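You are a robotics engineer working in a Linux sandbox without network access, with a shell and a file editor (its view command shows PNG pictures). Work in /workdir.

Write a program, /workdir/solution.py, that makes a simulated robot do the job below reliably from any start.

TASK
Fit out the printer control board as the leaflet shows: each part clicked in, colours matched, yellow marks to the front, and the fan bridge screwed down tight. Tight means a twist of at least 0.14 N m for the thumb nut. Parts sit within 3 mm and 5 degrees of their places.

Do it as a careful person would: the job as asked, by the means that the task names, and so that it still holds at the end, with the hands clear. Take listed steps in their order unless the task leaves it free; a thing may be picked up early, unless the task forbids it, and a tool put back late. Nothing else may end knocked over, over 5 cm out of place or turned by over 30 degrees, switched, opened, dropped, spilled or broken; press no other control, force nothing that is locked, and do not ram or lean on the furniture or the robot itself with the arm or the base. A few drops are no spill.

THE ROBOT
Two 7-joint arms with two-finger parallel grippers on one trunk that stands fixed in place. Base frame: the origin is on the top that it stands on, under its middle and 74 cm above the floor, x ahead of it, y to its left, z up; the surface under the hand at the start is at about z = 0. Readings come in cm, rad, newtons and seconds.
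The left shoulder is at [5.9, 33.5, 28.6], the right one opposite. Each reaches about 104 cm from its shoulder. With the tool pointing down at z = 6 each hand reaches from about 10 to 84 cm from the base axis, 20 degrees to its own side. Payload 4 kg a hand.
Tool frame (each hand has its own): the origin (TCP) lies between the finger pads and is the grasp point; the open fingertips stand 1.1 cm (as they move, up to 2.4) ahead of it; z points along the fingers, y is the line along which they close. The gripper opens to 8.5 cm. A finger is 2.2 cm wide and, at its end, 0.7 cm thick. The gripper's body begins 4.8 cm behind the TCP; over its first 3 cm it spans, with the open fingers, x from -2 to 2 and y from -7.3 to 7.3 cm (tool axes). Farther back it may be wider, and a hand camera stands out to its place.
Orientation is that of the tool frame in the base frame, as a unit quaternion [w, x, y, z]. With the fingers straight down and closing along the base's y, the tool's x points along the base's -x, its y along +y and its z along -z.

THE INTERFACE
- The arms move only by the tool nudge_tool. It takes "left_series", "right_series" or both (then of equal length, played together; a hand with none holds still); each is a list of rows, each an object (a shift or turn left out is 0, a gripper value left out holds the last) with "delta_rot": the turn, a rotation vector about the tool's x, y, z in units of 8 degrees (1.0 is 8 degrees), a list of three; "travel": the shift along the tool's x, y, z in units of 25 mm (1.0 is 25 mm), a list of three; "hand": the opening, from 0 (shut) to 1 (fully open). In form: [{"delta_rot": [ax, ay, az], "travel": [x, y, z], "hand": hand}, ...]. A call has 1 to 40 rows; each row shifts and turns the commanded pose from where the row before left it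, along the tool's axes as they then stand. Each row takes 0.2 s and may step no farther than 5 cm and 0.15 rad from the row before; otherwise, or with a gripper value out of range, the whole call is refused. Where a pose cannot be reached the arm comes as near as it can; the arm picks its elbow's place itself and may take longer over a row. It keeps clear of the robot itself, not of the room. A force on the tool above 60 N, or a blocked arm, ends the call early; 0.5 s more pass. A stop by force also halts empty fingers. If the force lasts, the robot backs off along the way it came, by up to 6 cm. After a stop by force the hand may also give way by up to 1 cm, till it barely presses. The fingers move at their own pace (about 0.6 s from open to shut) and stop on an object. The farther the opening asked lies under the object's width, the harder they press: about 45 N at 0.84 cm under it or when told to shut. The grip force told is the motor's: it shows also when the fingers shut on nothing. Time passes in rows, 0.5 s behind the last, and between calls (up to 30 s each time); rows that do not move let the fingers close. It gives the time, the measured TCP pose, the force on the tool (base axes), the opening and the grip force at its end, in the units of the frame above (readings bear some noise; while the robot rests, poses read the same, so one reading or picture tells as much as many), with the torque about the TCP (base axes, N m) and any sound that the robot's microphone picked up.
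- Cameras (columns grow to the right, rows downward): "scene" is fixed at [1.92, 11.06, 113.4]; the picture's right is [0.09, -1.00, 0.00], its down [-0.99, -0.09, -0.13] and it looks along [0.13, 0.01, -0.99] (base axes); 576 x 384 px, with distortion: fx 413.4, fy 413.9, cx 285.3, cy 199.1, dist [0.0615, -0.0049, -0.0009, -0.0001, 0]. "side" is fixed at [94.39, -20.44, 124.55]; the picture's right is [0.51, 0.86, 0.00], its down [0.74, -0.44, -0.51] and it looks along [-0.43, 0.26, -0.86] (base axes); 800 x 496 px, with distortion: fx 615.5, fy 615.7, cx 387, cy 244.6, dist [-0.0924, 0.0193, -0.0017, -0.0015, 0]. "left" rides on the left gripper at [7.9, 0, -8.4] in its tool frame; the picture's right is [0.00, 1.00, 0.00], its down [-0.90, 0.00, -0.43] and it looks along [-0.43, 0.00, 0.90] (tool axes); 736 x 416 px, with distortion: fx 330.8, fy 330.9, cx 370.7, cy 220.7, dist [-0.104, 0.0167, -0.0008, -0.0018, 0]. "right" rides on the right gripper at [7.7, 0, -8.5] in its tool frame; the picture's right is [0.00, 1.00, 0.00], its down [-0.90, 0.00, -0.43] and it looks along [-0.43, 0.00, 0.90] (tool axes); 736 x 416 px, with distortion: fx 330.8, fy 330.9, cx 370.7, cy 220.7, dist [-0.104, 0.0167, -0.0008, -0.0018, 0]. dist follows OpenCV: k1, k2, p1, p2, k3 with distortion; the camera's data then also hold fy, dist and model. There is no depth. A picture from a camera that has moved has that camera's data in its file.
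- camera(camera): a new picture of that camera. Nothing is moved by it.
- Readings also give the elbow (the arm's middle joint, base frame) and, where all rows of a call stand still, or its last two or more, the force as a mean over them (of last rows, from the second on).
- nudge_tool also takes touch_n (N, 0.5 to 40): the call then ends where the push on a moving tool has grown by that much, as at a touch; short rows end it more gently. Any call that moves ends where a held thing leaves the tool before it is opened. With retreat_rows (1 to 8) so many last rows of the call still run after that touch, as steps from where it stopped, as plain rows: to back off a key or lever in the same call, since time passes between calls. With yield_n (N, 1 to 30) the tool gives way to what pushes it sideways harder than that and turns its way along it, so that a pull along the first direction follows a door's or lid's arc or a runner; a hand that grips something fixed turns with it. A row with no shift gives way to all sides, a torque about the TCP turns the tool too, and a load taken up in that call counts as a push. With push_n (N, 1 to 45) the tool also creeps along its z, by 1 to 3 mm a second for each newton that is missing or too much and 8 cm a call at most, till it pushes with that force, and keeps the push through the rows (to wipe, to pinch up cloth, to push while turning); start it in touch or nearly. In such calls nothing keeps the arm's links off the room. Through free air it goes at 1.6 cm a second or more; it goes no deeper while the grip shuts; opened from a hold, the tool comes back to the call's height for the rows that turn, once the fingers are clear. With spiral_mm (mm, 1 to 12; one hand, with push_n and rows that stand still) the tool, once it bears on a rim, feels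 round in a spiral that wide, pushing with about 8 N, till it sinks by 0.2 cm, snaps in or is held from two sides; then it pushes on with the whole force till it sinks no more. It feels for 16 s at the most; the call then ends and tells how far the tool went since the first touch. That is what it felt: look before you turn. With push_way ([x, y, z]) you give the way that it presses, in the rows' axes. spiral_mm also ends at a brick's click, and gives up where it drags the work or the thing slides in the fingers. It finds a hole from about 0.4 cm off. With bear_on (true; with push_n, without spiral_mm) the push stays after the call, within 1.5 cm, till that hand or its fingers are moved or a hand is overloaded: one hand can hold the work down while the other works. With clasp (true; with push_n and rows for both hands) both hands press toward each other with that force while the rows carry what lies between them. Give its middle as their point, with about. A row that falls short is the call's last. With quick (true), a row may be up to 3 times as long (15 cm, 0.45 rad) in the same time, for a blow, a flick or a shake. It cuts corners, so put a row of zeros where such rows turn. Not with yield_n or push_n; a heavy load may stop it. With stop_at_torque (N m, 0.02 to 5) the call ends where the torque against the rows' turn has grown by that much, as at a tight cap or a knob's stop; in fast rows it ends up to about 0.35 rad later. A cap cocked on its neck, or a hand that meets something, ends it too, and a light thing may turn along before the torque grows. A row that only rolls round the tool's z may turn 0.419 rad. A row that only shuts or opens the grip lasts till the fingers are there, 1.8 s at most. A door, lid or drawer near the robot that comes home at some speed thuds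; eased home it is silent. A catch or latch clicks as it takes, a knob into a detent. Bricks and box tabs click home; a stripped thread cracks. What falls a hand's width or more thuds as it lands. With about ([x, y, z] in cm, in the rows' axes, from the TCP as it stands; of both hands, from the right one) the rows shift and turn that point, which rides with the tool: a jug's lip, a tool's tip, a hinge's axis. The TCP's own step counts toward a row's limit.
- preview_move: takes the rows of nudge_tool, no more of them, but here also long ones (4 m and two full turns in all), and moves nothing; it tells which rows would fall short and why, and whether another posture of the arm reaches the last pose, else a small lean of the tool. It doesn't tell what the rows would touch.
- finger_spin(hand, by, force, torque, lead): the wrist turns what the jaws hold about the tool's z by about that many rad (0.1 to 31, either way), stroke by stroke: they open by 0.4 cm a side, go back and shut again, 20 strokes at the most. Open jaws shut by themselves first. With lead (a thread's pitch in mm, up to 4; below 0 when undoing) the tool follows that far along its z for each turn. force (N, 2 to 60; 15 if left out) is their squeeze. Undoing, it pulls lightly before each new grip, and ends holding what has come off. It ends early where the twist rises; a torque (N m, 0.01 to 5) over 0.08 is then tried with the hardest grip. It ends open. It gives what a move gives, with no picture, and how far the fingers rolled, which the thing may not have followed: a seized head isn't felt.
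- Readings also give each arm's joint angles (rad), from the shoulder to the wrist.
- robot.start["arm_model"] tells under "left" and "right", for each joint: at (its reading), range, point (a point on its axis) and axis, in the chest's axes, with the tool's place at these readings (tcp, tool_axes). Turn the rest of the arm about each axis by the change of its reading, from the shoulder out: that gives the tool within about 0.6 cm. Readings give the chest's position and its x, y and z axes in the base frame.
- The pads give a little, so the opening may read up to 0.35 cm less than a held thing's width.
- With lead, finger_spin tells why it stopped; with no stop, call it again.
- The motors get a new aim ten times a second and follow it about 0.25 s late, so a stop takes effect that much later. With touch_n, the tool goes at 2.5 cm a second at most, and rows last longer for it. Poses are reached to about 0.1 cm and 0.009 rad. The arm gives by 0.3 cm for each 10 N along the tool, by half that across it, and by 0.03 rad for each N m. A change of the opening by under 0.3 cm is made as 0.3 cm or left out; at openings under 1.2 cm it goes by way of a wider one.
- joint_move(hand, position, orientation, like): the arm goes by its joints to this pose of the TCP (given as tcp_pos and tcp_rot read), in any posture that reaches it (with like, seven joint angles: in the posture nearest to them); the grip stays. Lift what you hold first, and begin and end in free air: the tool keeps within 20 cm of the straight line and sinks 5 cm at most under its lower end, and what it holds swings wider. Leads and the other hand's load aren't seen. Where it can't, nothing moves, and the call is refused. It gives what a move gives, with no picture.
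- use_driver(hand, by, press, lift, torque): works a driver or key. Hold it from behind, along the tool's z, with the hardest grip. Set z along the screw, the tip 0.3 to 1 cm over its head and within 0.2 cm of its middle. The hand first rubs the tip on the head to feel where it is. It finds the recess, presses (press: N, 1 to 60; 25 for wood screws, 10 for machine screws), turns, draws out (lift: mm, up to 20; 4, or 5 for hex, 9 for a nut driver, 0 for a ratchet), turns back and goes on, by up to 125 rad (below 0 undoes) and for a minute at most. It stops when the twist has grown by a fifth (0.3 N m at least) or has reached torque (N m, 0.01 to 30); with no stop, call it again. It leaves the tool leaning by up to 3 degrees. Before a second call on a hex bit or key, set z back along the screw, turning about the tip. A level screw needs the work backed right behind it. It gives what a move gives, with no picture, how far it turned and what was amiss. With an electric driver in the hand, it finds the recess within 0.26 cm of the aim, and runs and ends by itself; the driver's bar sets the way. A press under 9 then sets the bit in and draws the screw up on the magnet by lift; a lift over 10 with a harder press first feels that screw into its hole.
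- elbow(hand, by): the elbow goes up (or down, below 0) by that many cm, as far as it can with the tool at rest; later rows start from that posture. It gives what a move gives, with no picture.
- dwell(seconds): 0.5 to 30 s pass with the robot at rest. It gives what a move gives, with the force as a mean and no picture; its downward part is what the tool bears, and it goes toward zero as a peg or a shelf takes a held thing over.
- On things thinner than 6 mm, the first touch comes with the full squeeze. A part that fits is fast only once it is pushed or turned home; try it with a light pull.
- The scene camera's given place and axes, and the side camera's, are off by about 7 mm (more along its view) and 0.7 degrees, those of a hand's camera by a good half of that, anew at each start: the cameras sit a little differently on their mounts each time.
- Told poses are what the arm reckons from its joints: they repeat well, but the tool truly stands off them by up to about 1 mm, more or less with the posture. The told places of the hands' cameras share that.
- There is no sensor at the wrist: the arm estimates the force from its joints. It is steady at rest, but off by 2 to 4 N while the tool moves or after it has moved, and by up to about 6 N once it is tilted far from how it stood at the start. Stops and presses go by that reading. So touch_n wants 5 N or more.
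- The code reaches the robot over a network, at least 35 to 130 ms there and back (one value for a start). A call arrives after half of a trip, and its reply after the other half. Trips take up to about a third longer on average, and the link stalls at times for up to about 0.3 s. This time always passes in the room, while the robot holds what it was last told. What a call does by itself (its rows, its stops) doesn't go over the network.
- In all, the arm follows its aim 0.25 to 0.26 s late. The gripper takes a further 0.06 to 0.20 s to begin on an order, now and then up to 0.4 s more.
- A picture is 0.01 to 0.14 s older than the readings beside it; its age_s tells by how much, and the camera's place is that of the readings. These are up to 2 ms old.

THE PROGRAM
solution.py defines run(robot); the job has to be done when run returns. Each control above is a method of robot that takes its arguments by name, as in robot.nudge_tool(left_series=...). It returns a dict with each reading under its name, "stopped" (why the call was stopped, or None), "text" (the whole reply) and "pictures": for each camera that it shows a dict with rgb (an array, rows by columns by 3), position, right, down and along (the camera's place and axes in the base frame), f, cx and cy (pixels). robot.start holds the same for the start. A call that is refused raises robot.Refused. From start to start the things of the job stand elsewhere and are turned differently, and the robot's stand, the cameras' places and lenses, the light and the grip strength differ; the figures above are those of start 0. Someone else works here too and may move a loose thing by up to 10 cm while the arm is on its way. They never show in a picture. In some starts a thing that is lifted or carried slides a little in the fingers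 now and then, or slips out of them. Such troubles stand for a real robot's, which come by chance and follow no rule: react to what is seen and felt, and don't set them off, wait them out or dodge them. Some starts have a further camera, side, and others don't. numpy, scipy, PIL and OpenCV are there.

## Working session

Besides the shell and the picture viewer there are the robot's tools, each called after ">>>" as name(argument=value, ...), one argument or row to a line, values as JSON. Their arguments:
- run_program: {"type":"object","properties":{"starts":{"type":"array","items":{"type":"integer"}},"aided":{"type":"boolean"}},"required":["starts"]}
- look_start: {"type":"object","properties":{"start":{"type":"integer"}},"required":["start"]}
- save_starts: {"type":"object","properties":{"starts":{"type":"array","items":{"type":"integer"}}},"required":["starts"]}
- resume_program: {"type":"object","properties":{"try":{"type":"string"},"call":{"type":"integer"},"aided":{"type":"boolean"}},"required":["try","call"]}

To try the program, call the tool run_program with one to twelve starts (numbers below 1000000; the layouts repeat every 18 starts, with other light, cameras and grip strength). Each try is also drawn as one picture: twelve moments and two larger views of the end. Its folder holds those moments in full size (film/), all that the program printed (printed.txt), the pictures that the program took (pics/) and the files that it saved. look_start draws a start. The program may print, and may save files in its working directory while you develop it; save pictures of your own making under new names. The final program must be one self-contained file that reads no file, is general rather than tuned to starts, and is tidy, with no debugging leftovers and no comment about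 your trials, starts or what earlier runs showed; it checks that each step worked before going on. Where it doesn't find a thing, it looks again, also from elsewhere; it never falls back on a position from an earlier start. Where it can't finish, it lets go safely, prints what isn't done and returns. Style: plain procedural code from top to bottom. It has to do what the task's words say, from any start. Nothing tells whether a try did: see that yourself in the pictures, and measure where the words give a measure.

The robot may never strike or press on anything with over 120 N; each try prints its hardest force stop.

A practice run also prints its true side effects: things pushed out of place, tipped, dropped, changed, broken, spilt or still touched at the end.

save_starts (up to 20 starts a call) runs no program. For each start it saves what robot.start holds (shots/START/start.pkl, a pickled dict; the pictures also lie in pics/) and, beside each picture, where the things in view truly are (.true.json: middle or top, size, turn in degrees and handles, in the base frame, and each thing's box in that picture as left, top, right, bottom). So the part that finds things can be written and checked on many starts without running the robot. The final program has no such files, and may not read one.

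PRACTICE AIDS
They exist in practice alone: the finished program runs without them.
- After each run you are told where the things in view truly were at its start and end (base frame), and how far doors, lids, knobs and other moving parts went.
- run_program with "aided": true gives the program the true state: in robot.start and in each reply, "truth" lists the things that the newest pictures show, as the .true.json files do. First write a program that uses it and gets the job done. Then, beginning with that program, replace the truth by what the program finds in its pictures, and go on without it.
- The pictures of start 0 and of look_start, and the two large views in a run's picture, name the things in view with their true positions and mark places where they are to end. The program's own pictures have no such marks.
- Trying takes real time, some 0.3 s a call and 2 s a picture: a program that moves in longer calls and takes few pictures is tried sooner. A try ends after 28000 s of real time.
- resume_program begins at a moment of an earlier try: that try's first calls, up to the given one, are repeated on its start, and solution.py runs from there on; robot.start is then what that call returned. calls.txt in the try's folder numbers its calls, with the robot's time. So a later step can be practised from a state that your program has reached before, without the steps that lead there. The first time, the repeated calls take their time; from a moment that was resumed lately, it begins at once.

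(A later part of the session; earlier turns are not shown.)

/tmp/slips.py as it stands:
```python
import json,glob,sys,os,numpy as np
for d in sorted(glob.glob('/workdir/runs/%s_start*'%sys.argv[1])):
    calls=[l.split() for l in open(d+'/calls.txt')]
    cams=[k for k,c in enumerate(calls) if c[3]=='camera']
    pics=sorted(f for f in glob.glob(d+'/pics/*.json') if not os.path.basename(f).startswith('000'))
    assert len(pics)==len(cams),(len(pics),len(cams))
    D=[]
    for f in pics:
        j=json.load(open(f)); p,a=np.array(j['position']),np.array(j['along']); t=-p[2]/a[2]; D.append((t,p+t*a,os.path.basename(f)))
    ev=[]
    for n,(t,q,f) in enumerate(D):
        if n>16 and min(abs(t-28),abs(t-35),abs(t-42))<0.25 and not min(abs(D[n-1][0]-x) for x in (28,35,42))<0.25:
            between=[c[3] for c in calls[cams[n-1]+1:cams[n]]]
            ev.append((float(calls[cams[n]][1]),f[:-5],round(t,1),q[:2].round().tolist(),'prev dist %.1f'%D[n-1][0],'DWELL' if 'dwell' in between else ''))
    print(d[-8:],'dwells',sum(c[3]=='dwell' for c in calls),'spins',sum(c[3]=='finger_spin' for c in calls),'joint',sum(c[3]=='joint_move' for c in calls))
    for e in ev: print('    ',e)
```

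View /tmp/slips031.png

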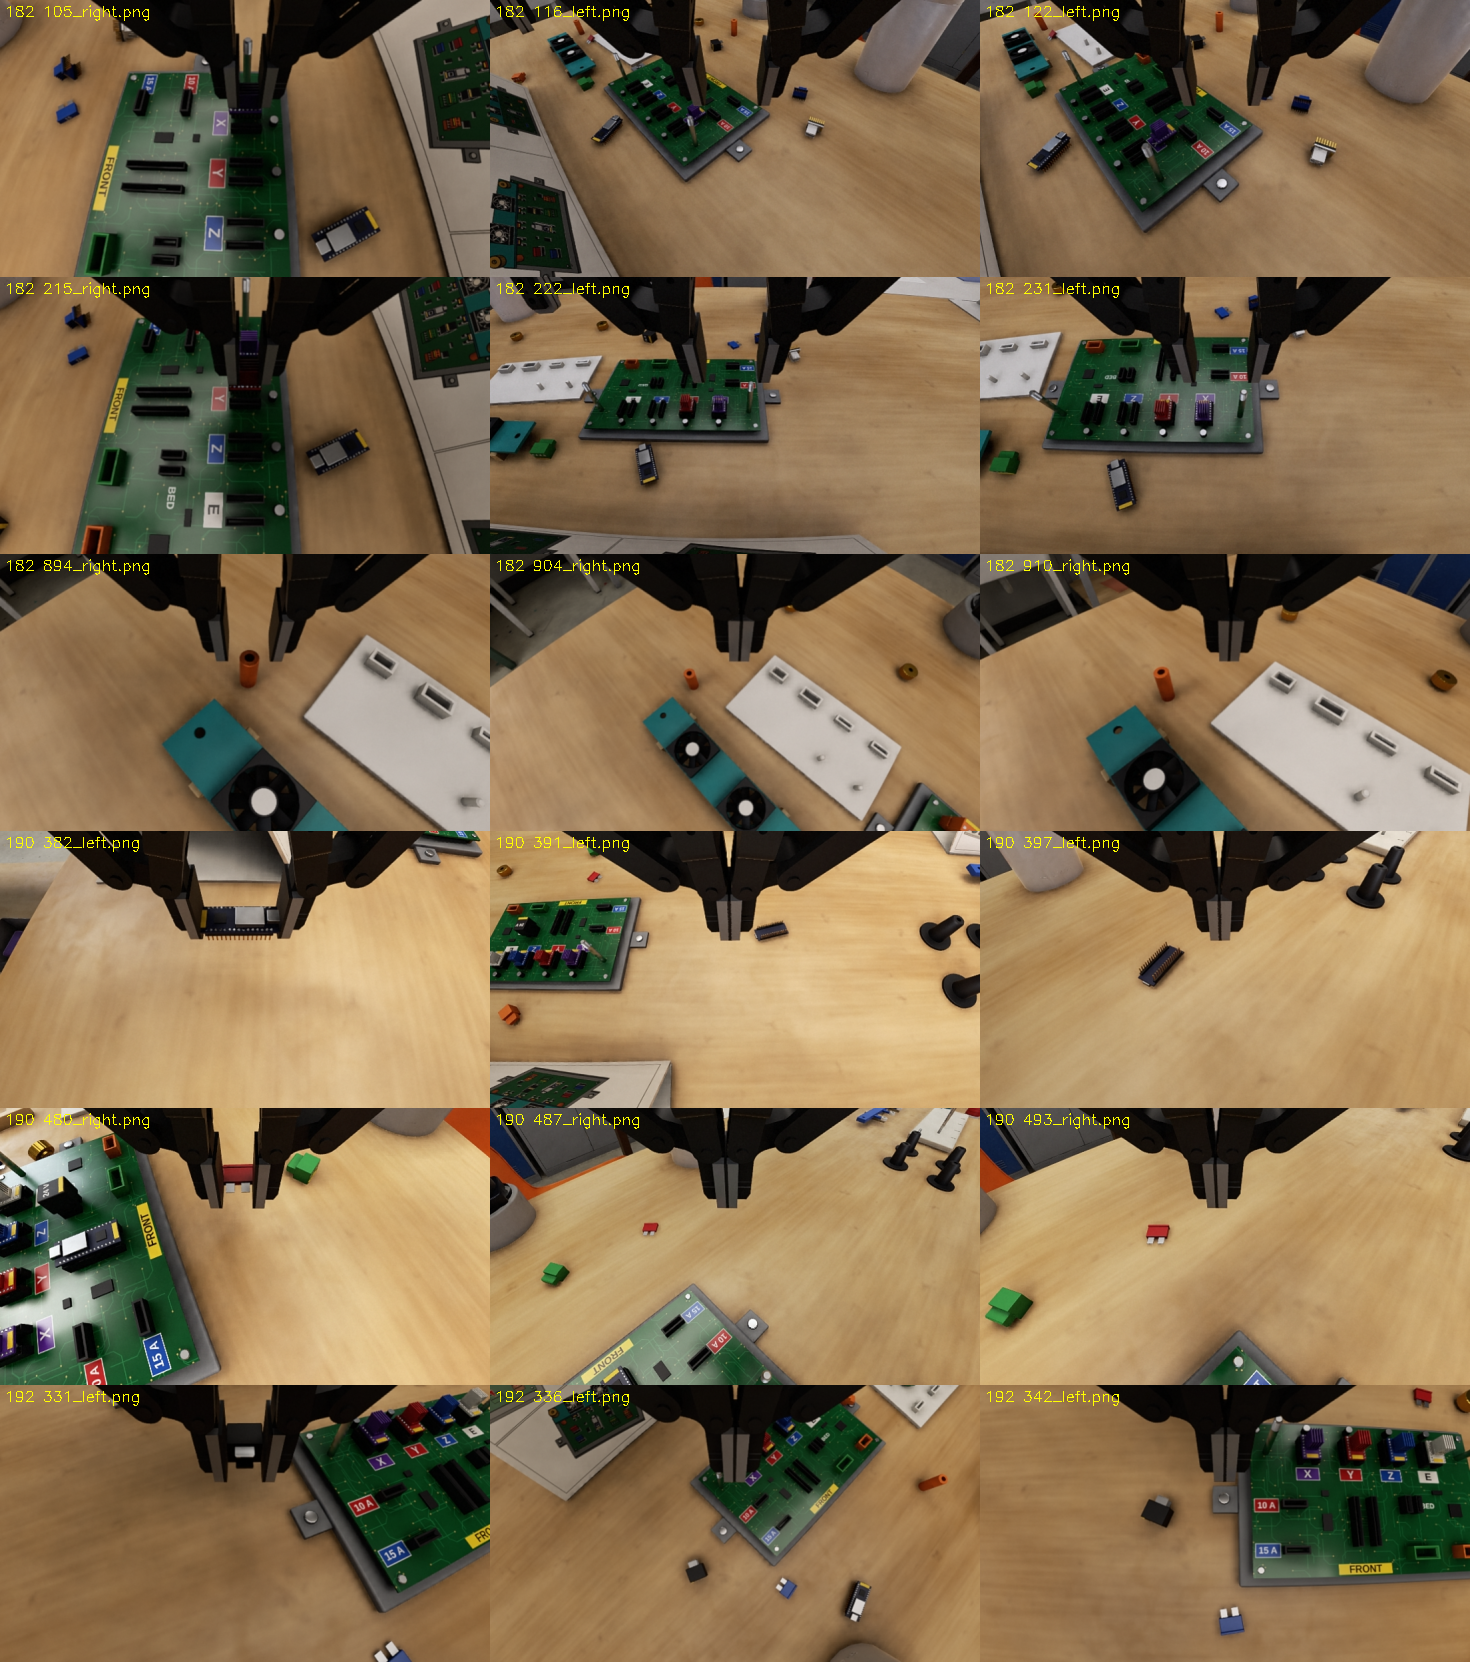

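>>> run_program(
  starts=[194,195,196,197,198,199],
)

```text
start 194: the program ran to its end; ended at 1873 s after 853 calls; force stops 0; side effects: none; picture: runs/032_start194/film.png
truly, at the start (base frame, cm): orange spacer middle [8.6, 20.2, 1.7], turned 6.0 degrees; orange spacer middle [-2.4, -18.6, 1.7], turned -42.0 degrees; fan bridge middle [20.7, -12.2, 2.1], turned -135.0 degrees; purple stepper driver middle [59.6, 29.2, 0.7], turned -125.0 degrees; red stepper driver middle [50.7, 21.1, 0.7], turned -40.0 degrees; blue stepper driver middle [51.2, 56.2, 0.7], turned 61.0 degrees; white stepper driver middle [43.9, 47.0, 0.7], turned 46.0 degrees; processor module middle [52.7, 32.2, 0.7], turned 52.0 degrees; black relay middle [34.8, 29.9, 0.8], turned 1.0 degrees; red fuse middle [19.6, -2.3, 0.8], turned 16.0 degrees; blue fuse middle [33.4, -22.7, 0.2], turned -10.0 degrees; green terminal block middle [10.5, 2.8, 1.0], turned 133.0 degrees; orange terminal block middle [25.9, -25.2, 0.7], turned -106.0 degrees; thumb nut middle [-1.0, -9.8, 0.7], turned 125.0 degrees; thumb nut middle [14.1, 7.0, 1.0], turned 35.0 degrees; leaflet middle [53.1, -3.4, 13.3], turned -142.0 degrees
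truly, at the end (base frame, cm): orange spacer middle [31.1, 4.0, 3.3], turned -39.0 degrees; orange spacer middle [44.1, 17.1, 3.3], turned 49.0 degrees; fan bridge middle [37.5, 10.5, 5.7], turned -135.0 degrees; purple stepper driver middle [41.6, 14.6, 3.0], turned -135.0 degrees; red stepper driver middle [38.9, 11.9, 3.0], turned -135.0 degrees; blue stepper driver middle [36.2, 9.2, 3.0], turned -135.0 degrees; white stepper driver middle [33.5, 6.5, 3.0], turned -135.0 degrees; processor module middle [34.3, 15.7, 2.4], turned -135.0 degrees; black relay middle [32.1, 11.7, 2.9], turned -135.0 degrees; red fuse middle [39.4, 18.9, 2.7], turned 46.0 degrees; blue fuse middle [36.8, 21.4, 2.7], turned 45.0 degrees; green terminal block middle [29.1, 14.2, 2.9], turned -135.0 degrees; orange terminal block middle [25.9, 11.1, 2.9], turned -135.0 degrees; thumb nut middle [44.0, 17.1, 6.0], turned 179.0 degrees; thumb nut middle [31.0, 4.0, 6.0], turned 87.0 degrees; leaflet middle [53.1, -3.4, 13.3], turned -142.0 degrees
All parts are fitted and both nuts are tight.

start 195: the program ran to its end; ended at 1758 s after 944 calls; force stops 0; side effects: none; picture: runs/032_start195/film.png
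truly, at the start (base frame, cm): orange spacer middle [17.6, -35.4, 1.7], turned 10.0 degrees; orange spacer middle [40.0, -30.6, 1.7], turned -178.0 degrees; fan bridge middle [59.1, -29.7, 1.0], turned -166.0 degrees; purple stepper driver middle [15.5, 23.9, 0.7], turned -42.0 degrees; red stepper driver middle [45.3, 10.4, 0.7], turned 23.0 degrees; blue stepper driver middle [21.5, 26.0, 0.7], turned -13.0 degrees; white stepper driver middle [37.0, 34.8, 0.7], turned -109.0 degrees; processor module middle [40.5, 26.3, 0.7], turned 75.0 degrees; black relay middle [15.8, 6.7, 0.8], turned 170.0 degrees; red fuse middle [39.8, -41.1, 0.2], turned -125.0 degrees; blue fuse middle [25.1, -10.5, 0.2], turned -49.0 degrees; green terminal block middle [31.6, -30.6, 1.3], turned -45.0 degrees; orange terminal block middle [32.5, -50.8, 0.7], turned -92.0 degrees; thumb nut middle [40.0, -22.8, 0.7], turned -3.0 degrees; thumb nut middle [41.3, -55.4, 0.7], turned -37.0 degrees; leaflet middle [59.3, 1.2, 13.3], turned -92.0 degrees
truly, at the end (base frame, cm): orange spacer middle [39.1, 3.2, 3.3], turned 34.0 degrees; orange spacer middle [39.1, -15.2, 3.3], turned -178.0 degrees; fan bridge middle [39.2, -6.0, 5.7], turned -90.0 degrees; purple stepper driver middle [39.1, -0.3, 3.0], turned -90.0 degrees; red stepper driver middle [39.1, -4.1, 3.0], turned -90.0 degrees; blue stepper driver middle [39.1, -7.9, 3.0], turned -90.0 degrees; white stepper driver middle [39.1, -11.7, 3.0], turned -90.0 degrees; processor module middle [33.2, -4.6, 2.4], turned -90.0 degrees; black relay middle [34.5, -9.0, 2.9], turned -90.0 degrees; red fuse middle [34.5, 1.1, 2.7], turned -89.0 degrees; blue fuse middle [30.9, 1.2, 2.7], turned 89.0 degrees; green terminal block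 middle [30.5, -9.4, 2.9], turned -90.0 degrees; orange terminal block middle [30.5, -13.8, 2.9], turned -90.0 degrees; thumb nut middle [39.1, -15.2, 6.0], turned -27.0 degrees; thumb nut middle [39.1, 3.2, 6.0], turned 31.0 degrees; leaflet middle [59.3, 1.2, 13.3], turned -92.0 degrees
All parts are fitted and both nuts are tight.

start 196: the program ran to its end; ended at 1780 s after 873 calls; force stops 0; side effects: none; picture: runs/032_start196/film.png
truly, at the start (base frame, cm): orange spacer middle [41.2, 19.3, 1.7], turned 33.0 degrees; orange spacer middle [24.6, -4.7, 2.3], turned 93.0 degrees; fan bridge middle [49.3, -9.1, 2.1], turned -62.0 degrees; purple stepper driver middle [32.2, 52.3, 0.7], turned -52.0 degrees; red stepper driver middle [30.0, 36.2, 0.7], turned 12.0 degrees; blue stepper driver middle [18.6, 35.0, 0.7], turned -38.0 degrees; white stepper driver middle [16.5, 16.4, 0.7], turned -145.0 degrees; processor module middle [14.4, 25.5, 0.7], turned 4.0 degrees; black relay middle [15.2, 44.5, 0.8], turned -154.0 degrees; red fuse middle [38.8, 7.9, 0.2], turned 74.0 degrees; blue fuse middle [10.2, 12.1, 0.2], turned 143.0 degrees; green terminal block middle [20.0, -13.3, 0.7], turned -3.0 degrees; orange terminal block middle [27.3, -8.9, 1.3], turned -88.0 degrees; thumb nut middle [28.4, -18.2, 1.3], turned 91.0 degrees; thumb nut middle [25.8, 3.6, 0.7], turned -140.0 degrees; leaflet middle [56.0, 27.4, 13.3], turned -92.0 degrees
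truly, at the end (base frame, cm): orange spacer middle [34.1, 28.2, 3.3], turned 26.0 degrees; orange spacer middle [34.1, 9.8, 3.3], turned 94.0 degrees; fan bridge middle [34.1, 18.9, 5.7], turned -90.0 degrees; purple stepper driver middle [34.1, 24.7, 3.0], turned -90.0 degrees; red stepper driver middle [34.1, 20.9, 3.0], turned -90.0 degrees; blue stepper driver middle [34.1, 17.1, 3.0], turned -90.0 degrees; white stepper driver middle [34.1, 13.3, 3.0], turned -90.0 degrees; processor module middle [28.2, 20.4, 2.4], turned -90.0 degrees; black relay middle [29.5, 16.0, 2.9], turned -90.0 degrees; red fuse middle [29.5, 26.3, 2.7], turned 90.0 degrees; blue fuse middle [25.9, 26.3, 2.7], turned 90.0 degrees; green terminal block middle [25.5, 15.6, 2.9], turned -90.0 degrees; orange terminal block middle [25.5, 11.2, 2.9], turned -90.0 degrees; thumb nut middle [34.1, 9.8, 6.0], turned 69.0 degrees; thumb nut middle [34.1, 28.2, 6.0], turned -118.0 degrees; leaflet middle [56.0, 27.4, 13.3], turned -92.0 degrees
All parts are fitted and both nuts are tight.

start 197: the program ran to its end; ended at 1803 s after 861 calls; force stops 0; side effects: none; picture: runs/032_start197/film.png
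truly, at the start (base frame, cm): orange spacer middle [36.5, 22.5, 1.7], turned -9.0 degrees; orange spacer middle [39.4, -3.0, 1.7], turned 25.0 degrees; fan bridge middle [37.7, -11.2, 1.1], turned -175.0 degrees; purple stepper driver middle [41.0, 41.8, 0.7], turned -101.0 degrees; red stepper driver middle [5.4, 19.1, 0.7], turned 72.0 degrees; blue stepper driver middle [31.9, 51.9, 0.7], turned 122.0 degrees; white stepper driver middle [12.4, 64.3, 0.7], turned -80.0 degrees; processor module middle [22.8, 37.9, 0.7], turned 64.0 degrees; black relay middle [14.8, 26.9, 0.8], turned -107.0 degrees; red fuse middle [9.8, -1.6, 0.2], turned -108.0 degrees; blue fuse middle [14.9, -11.3, 0.2], turned 61.0 degrees; green terminal block middle [10.3, 15.0, 0.7], turned 108.0 degrees; orange terminal block middle [10.9, -8.9, 0.7], turned -86.0 degrees; thumb nut middle [14.8, 11.1, 0.7], turned -83.0 degrees; thumb nut middle [38.0, -19.7, 0.7], turned 53.0 degrees; leaflet middle [52.1, 16.6, 13.3], turned -89.0 degrees
truly, at the end (base frame, cm): orange spacer middle [29.1, 9.8, 3.3], turned -55.0 degrees; orange spacer middle [29.1, 28.2, 3.3], turned 68.0 degrees; fan bridge middle [29.1, 19.1, 5.7], turned -90.0 degrees; purple stepper driver middle [29.1, 24.7, 3.0], turned -90.0 degrees; red stepper driver middle [29.1, 20.9, 3.0], turned -90.0 degrees; blue stepper driver middle [29.1, 17.1, 3.0], turned -90.0 degrees; white stepper driver middle [29.1, 13.3, 3.0], turned -90.0 degrees; processor module middle [23.2, 20.4, 2.4], turned -90.0 degrees; black relay middle [24.5, 16.0, 2.9], turned -90.0 degrees; red fuse middle [24.5, 26.3, 2.7], turned 90.0 degrees; blue fuse middle [20.9, 26.2, 2.7], turned -90.0 degrees; green terminal block middle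 [20.5, 15.6, 2.9], turned -90.0 degrees; orange terminal block middle [20.5, 11.2, 2.9], turned -90.0 degrees; thumb nut middle [29.1, 28.2, 6.0], turned -102.0 degrees; thumb nut middle [29.1, 9.8, 6.0], turned 78.0 degrees; leaflet middle [52.1, 16.6, 13.3], turned -89.0 degrees
All parts are fitted and both nuts are tight.

start 198: the program ran to its end; ended at 1889 s after 1022 calls; force stops 0; side effects: none; picture: runs/032_start198/film.png
truly, at the start (base frame, cm): orange spacer middle [9.9, -9.0, 1.7], turned -46.0 degrees; orange spacer middle [35.5, -29.7, 1.7], turned -54.0 degrees; fan bridge middle [51.7, -19.7, 1.0], turned -174.0 degrees; purple stepper driver middle [28.7, 39.9, 0.7], turned -85.0 degrees; red stepper driver middle [22.5, 31.4, 0.7], turned 31.0 degrees; blue stepper driver middle [23.6, 53.4, 0.7], turned 174.0 degrees; white stepper driver middle [42.2, 58.7, 0.7], turned 171.0 degrees; processor module middle [43.0, 34.4, 0.7], turned 71.0 degrees; black relay middle [19.3, 37.4, 0.8], turned 89.0 degrees; red fuse middle [41.2, -5.7, 0.2], turned -112.0 degrees; blue fuse middle [24.1, 10.4, 0.2], turned -107.0 degrees; green terminal block middle [20.1, -7.3, 0.7], turned -75.0 degrees; orange terminal block middle [21.4, 4.9, 0.7], turned 142.0 degrees; thumb nut middle [28.1, -19.1, 1.3], turned -165.0 degrees; thumb nut middle [12.1, -16.1, 0.7], turned 65.0 degrees; leaflet middle [58.5, 14.9, 13.3], turned -89.0 degrees
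truly, at the end (base frame, cm): orange spacer middle [39.1, 4.8, 3.3], turned -47.0 degrees; orange spacer middle [39.1, 23.2, 3.3], turned 24.0 degrees; fan bridge middle [39.1, 13.9, 5.7], turned -90.0 degrees; purple stepper driver middle [39.1, 19.7, 3.0], turned -90.0 degrees; red stepper driver middle [39.1, 15.9, 3.0], turned -90.0 degrees; blue stepper driver middle [39.1, 12.1, 3.0], turned -90.0 degrees; white stepper driver middle [39.1, 8.3, 3.0], turned -90.0 degrees; processor module middle [33.2, 15.4, 2.4], turned -90.0 degrees; black relay middle [34.5, 11.0, 2.9], turned -90.0 degrees; red fuse middle [34.5, 21.2, 2.7], turned 90.0 degrees; blue fuse middle [30.9, 21.2, 2.7], turned 90.0 degrees; green terminal block middle [30.5, 10.6, 2.9], turned -90.0 degrees; orange terminal block middle [30.5, 6.2, 2.9], turned -90.0 degrees; thumb nut middle [39.1, 23.2, 6.0], turned 53.0 degrees; thumb nut middle [39.1, 4.8, 6.0], turned 87.0 degrees; leaflet middle [58.5, 14.9, 13.3], turned -89.0 degrees
All parts are fitted and both nuts are tight.

start 199: the program ran to its end; ended at 2527 s after 1296 calls; force stops 0; side effects: none; picture: runs/032_start199/film.png
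truly, at the start (base frame, cm): orange spacer middle [44.8, -7.9, 1.7], turned -157.0 degrees; orange spacer middle [9.1, 6.8, 1.7], turned 77.0 degrees; fan bridge middle [34.6, -12.0, 2.1], turned -72.0 degrees; purple stepper driver middle [17.3, 33.9, 0.7], turned 122.0 degrees; red stepper driver middle [18.8, 50.7, 0.7], turned -106.0 degrees; blue stepper driver middle [9.3, 26.3, 0.7], turned 9.0 degrees; white stepper driver middle [25.2, 43.2, 0.7], turned 51.0 degrees; processor module middle [18.2, 39.4, 0.7], turned 166.0 degrees; black relay middle [10.9, 43.8, 0.8], turned -69.0 degrees; red fuse middle [7.9, 19.7, 0.2], turned -27.0 degrees; blue fuse middle [32.7, 1.5, 0.2], turned 127.0 degrees; green terminal block middle [1.7, -10.8, 0.7], turned -144.0 degrees; orange terminal block middle [11.4, -16.0, 0.7], turned -21.0 degrees; thumb nut middle [15.5, 24.8, 0.7], turned -176.0 degrees; thumb nut middle [37.8, 13.5, 0.7], turned -145.0 degrees; leaflet middle [51.9, 24.4, 13.3], turned -88.0 degrees
truly, at the end (base frame, cm): orange spacer middle [29.1, 28.2, 3.3], turned -112.0 degrees; orange spacer middle [29.1, 9.8, 3.3], turned 30.0 degrees; fan bridge middle [29.1, 19.1, 5.7], turned -90.0 degrees; purple stepper driver middle [29.1, 24.7, 3.0], turned -90.0 degrees; red stepper driver middle [29.1, 20.9, 3.0], turned -90.0 degrees; blue stepper driver middle [29.1, 17.1, 3.0], turned -90.0 degrees; white stepper driver middle [29.1, 13.3, 3.0], turned -90.0 degrees; processor module middle [23.2, 20.4, 2.4], turned -90.0 degrees; black relay middle [24.5, 16.0, 2.9], turned -90.0 degrees; red fuse middle [24.5, 26.2, 2.7], turned 90.0 degrees; blue fuse middle [20.9, 26.2, 2.7], turned -90.0 degrees; green terminal block middle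 [20.5, 15.6, 2.9], turned -90.0 degrees; orange terminal block middle [20.5, 11.2, 2.9], turned -90.0 degrees; thumb nut middle [29.1, 28.2, 6.0], turned -150.0 degrees; thumb nut middle [29.1, 9.8, 6.0], turned -166.0 degrees; cone insert middle [24.8, 74.5, 2.2], turned 90.0 degrees
All parts are fitted and both nuts are tight.
```

```bash
python3 /tmp/slips.py 032; cmp /workdir/solution.py /workdir/runs/032_start199/solution.py && echo same; grep -n "#" /workdir/solution.py | grep -v "# ------"
```

```text
start194 dwells 10 spins 8 joint 19
start195 dwells 13 spins 8 joint 0
     (422.6, '303_right', np.float64(27.9), [43.0, -14.0], 'prev dist 17.6', '')
start196 dwells 7 spins 8 joint 6
     (716.5, '473_right', np.float64(28.2), [38.0, 1.0], 'prev dist 41.2', '')
start197 dwells 13 spins 8 joint 0
     (567.8, '379_right', np.float64(27.8), [38.0, 33.0], 'prev dist 29.8', '')
start198 dwells 8 spins 11 joint 10
     (202.2, '107_left', np.float64(28.1), [23.0, 28.0], 'prev dist 20.6', '')
     (318.3, '201_left', np.float64(28.0), [32.0, 39.0], 'prev dist 17.0', '')
     (1073.5, '778_right', np.float64(28.0), [24.0, -0.0], 'prev dist 15.5', '')
start199 dwells 9 spins 8 joint 23
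     (200.5, '102_left', np.float64(27.8), [44.0, -19.0], 'prev dist 17.5', '')
     (355.3, '1106_right', np.float64(28.1), [29.0, -5.0], 'prev dist 16.6', '')
     (902.1, '264_left', np.float64(42.0), [38.0, 16.0], 'prev dist 19.9', '')
     (1200.4, '482_left', np.float64(28.0), [39.0, 19.0], 'prev dist 20.2', '')
     (1310.1, '532_right', np.float64(28.1), [28.0, 20.0], 'prev dist -27.1', '')
     (1503.8, '613_left', np.float64(42.0), [38.0, 16.0], 'prev dist 18.8', '')
     (1817.8, '743_right', np.float64(28.0), [24.0, 8.0], 'prev dist 17.8', '')
same
141:# Each paint in four tones from shade to glare: red, green, blue and its two spreads in hue (per cent).
1742:HOVER = 1.2  # how far a part is held above its socket or stud while the hand looks
1743:WATCHING = shift(y=5, z=-5)  # from where a hand first looks at a part that it is to take over
2338:THREAD = 0.55  # how far a nut is screwed down from where it meets the thread
2339:PITCH = 1.0  # mm
2340:FULL_TURN = 38.0  # about the turn that takes a nut all the way down
2341:TIGHT = 0.2  # N m, with a margin over the 0.14 that is asked
```

View /workdir/runs/032_start199/film.png

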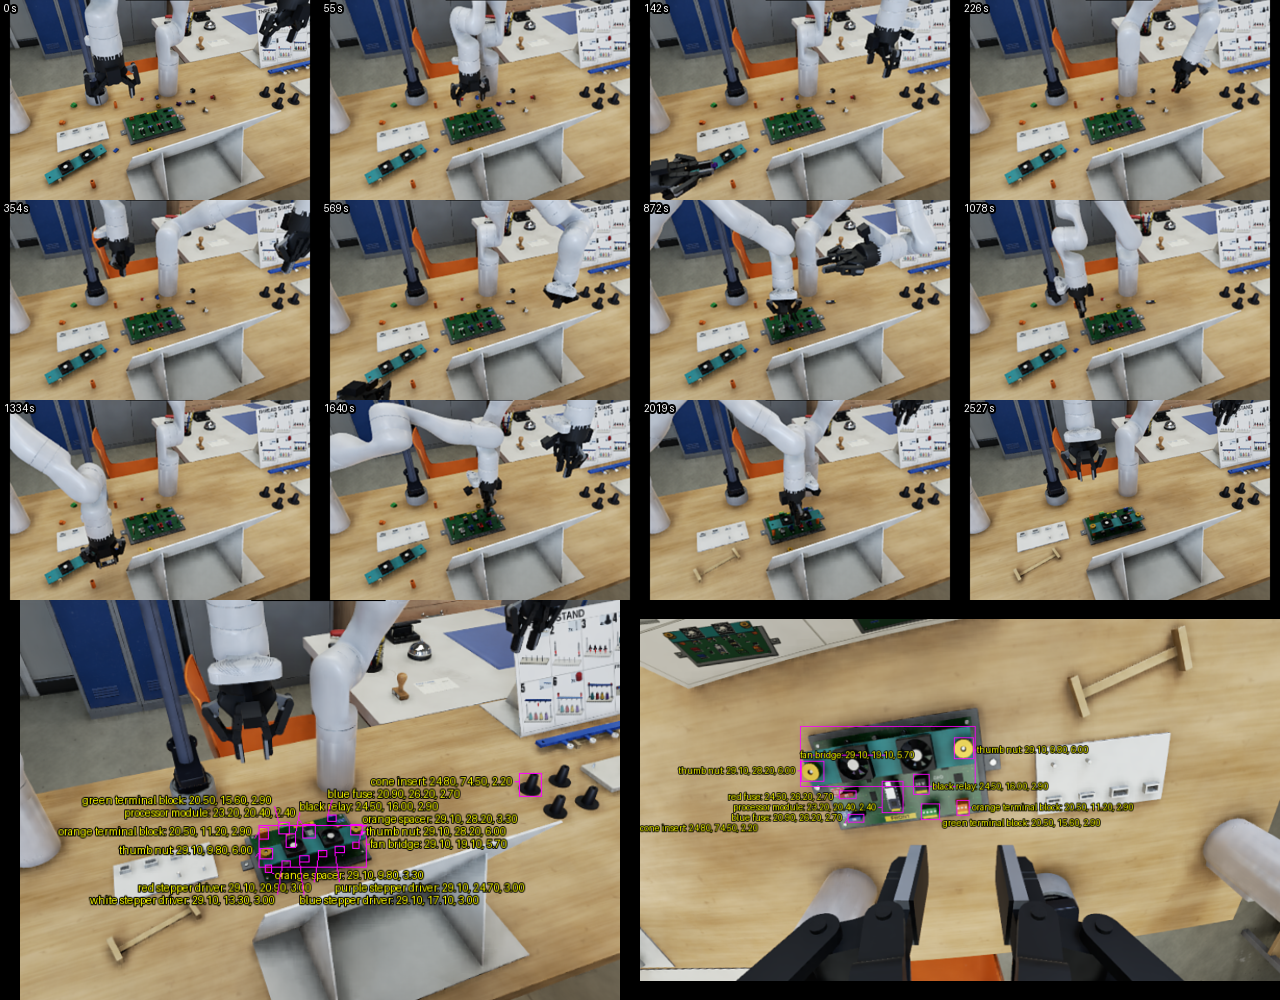

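```bash
cd /workdir/runs; sed -i "s/startswith('000'))$/startswith('000')); pics.sort(key=lambda f:int(os.path.basename(f).split('_')[0]))/" /tmp/slips.py; python3 /tmp/slips.py 031 | grep -A3 "182\|184"; python3 /tmp/slips.py 032 | tee /tmp/s32.txt; python3 - <<'E'
import cv2,glob,os,re,numpy as np
rows=[];s=None
for l in open('/tmp/s32.txt'):
    if l.startswith('start'): s=int(l[5:8]); continue
    n=re.search(r"'(\d+_\w+)'",l).group(1)
    P=sorted(glob.glob('032_start%d/pics/*.png'%s),key=lambda f:int(os.path.basename(f).split('_')[0]))
    k=[os.path.basename(p)[:-4] for p in P].index(n); ims=[]
    for p in (P[k-1],P[k]):
        im=cv2.resize(cv2.imread(p),(400,226),interpolation=cv2.INTER_AREA)[::-1,::-1].copy(); cv2.putText(im,'%d %s'%(s,os.path.basename(p)),(4,16),0,.5,(0,255,255),1); ims.append(im)
    rows.append(np.hstack(ims))
if len(rows)%2: rows.append(rows[0]*0)
cv2.imwrite('/tmp/slips032.png',np.vstack([np.hstack(rows[k:k+2]) for k in range(0,len(rows),2)]))
E
```

```text
start182 dwells 12 spins 8 joint 20
     (165.3, '116_left', np.float64(28.1), [33.0, 23.0], 'prev dist 17.6', '')
     (299.0, '222_left', np.float64(28.0), [37.0, 21.0], 'prev dist 17.4', '')
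     (1253.3, '904_right', np.float64(28.0), [34.0, -21.0], 'prev dist 16.7', '')
--
start184 dwells 12 spins 8 joint 0
start185 dwells 9 spins 8 joint 18
start186 dwells 9 spins 8 joint 17
     (163.4, '106_right', np.float64(27.9), [35.0, 35.0], 'prev dist 29.9', '')
start194 dwells 10 spins 8 joint 19
start195 dwells 13 spins 8 joint 0
     (422.6, '303_right', np.float64(27.9), [43.0, -14.0], 'prev dist 17.6', '')
start196 dwells 7 spins 8 joint 6
     (716.5, '473_right', np.float64(28.2), [38.0, 1.0], 'prev dist 41.2', '')
start197 dwells 13 spins 8 joint 0
     (567.8, '379_right', np.float64(27.8), [38.0, 33.0], 'prev dist 29.8', '')
start198 dwells 8 spins 11 joint 10
     (157.7, '107_left', np.float64(28.1), [23.0, 28.0], 'prev dist 22.7', '')
     (269.1, '201_left', np.float64(28.0), [32.0, 39.0], 'prev dist 17.0', '')
     (1027.1, '778_right', np.float64(28.0), [24.0, -0.0], 'prev dist 15.5', '')
start199 dwells 9 spins 8 joint 23
     (163.3, '102_left', np.float64(27.8), [44.0, -19.0], 'prev dist 30.0', '')
     (421.7, '264_left', np.float64(42.0), [38.0, 16.0], 'prev dist 19.9', '')
     (757.5, '482_left', np.float64(28.0), [39.0, 19.0], 'prev dist 20.2', '')
     (837.0, '532_right', np.float64(28.1), [28.0, 20.0], 'prev dist -27.1', '')
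     (965.1, '613_left', np.float64(42.0), [38.0, 16.0], 'prev dist 18.8', '')
     (1179.1, '743_right', np.float64(28.0), [24.0, 8.0], 'prev dist 17.8', '')
     (1799.5, '1106_right', np.float64(28.1), [29.0, -5.0], 'prev dist 16.6', '')
```

View /tmp/slips032.png

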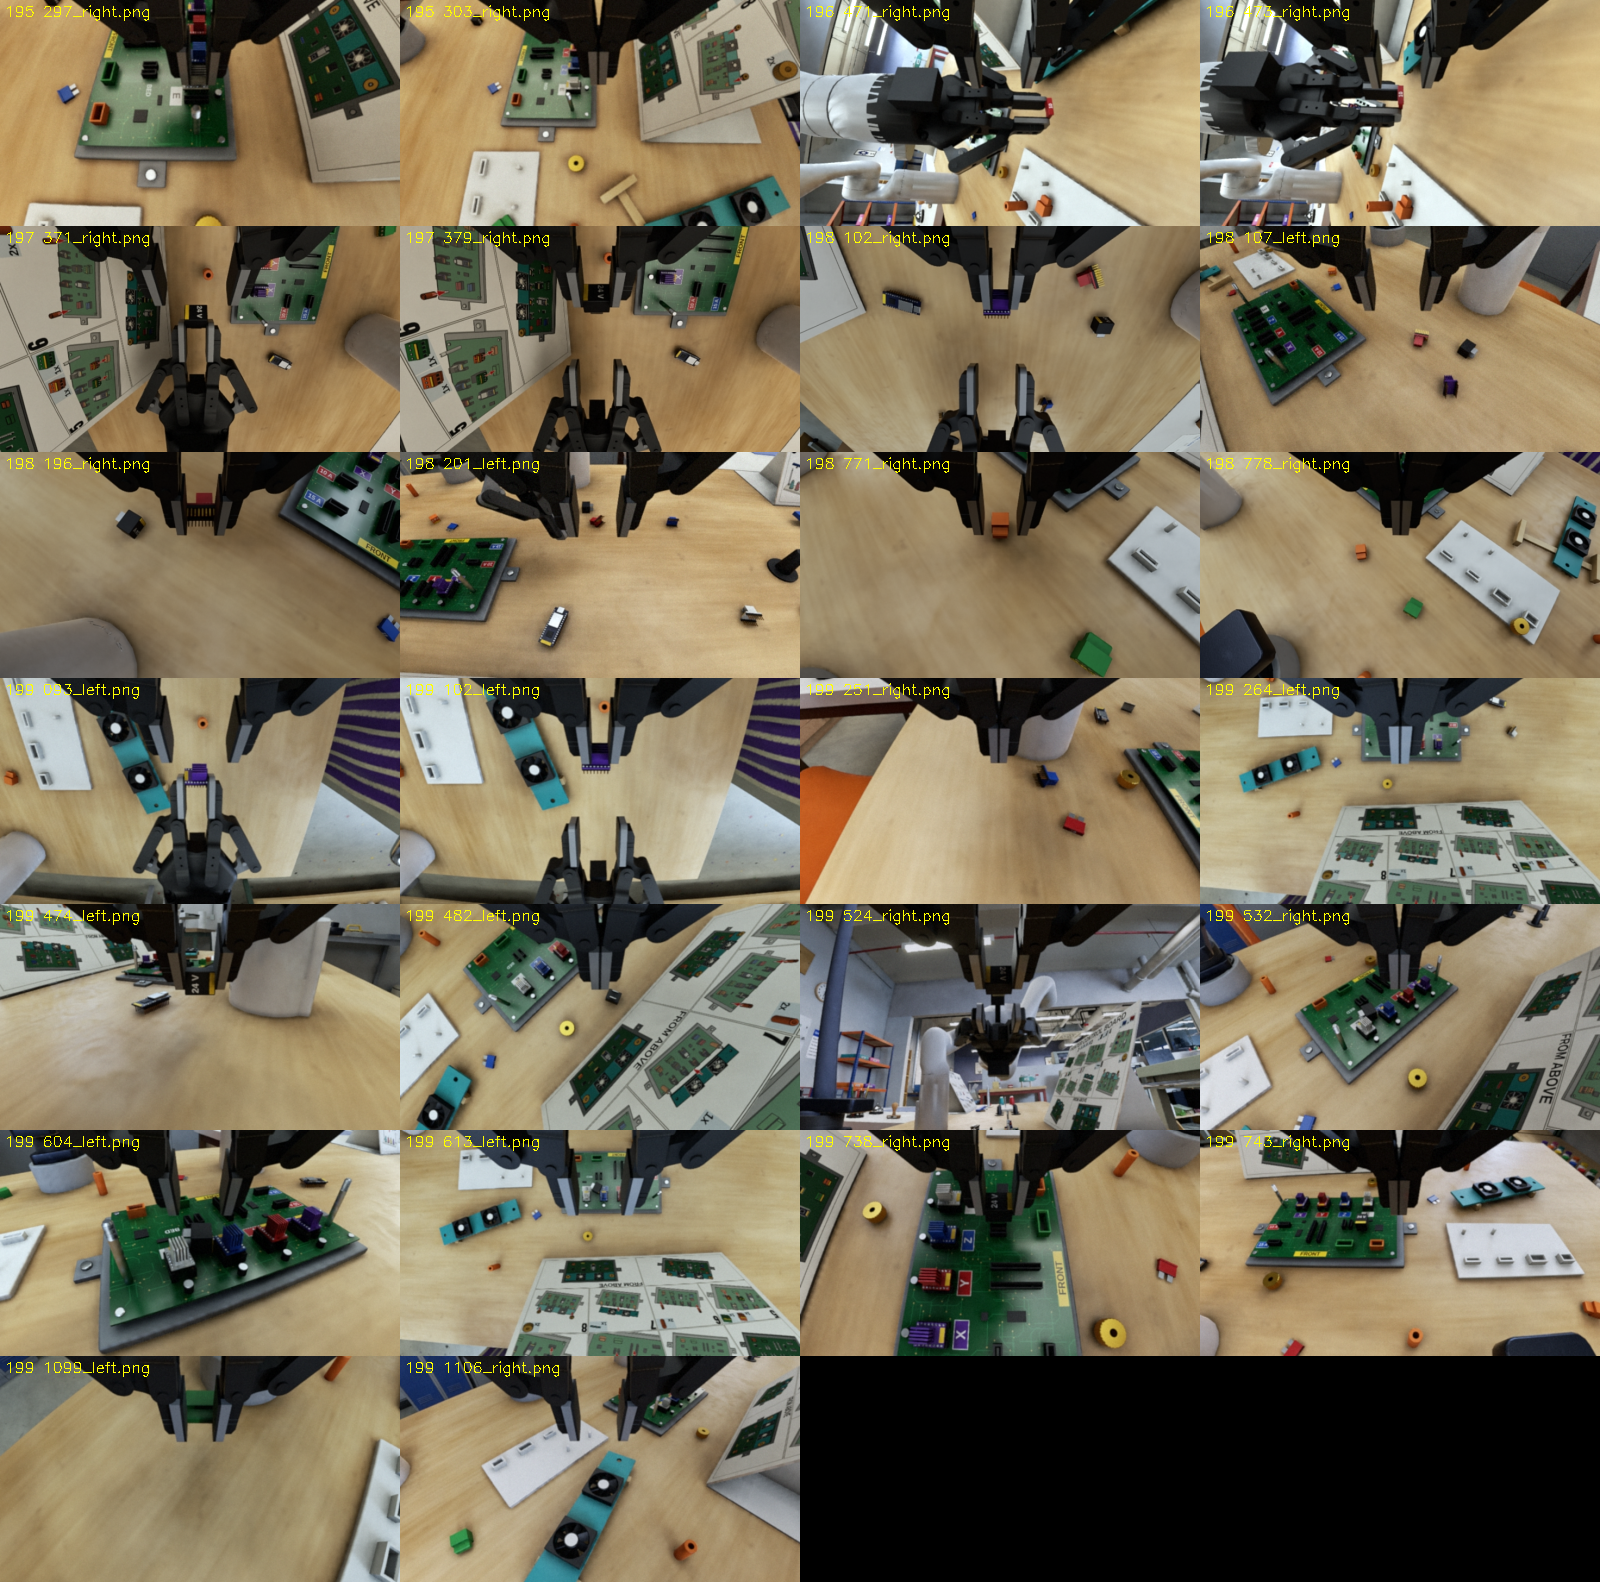

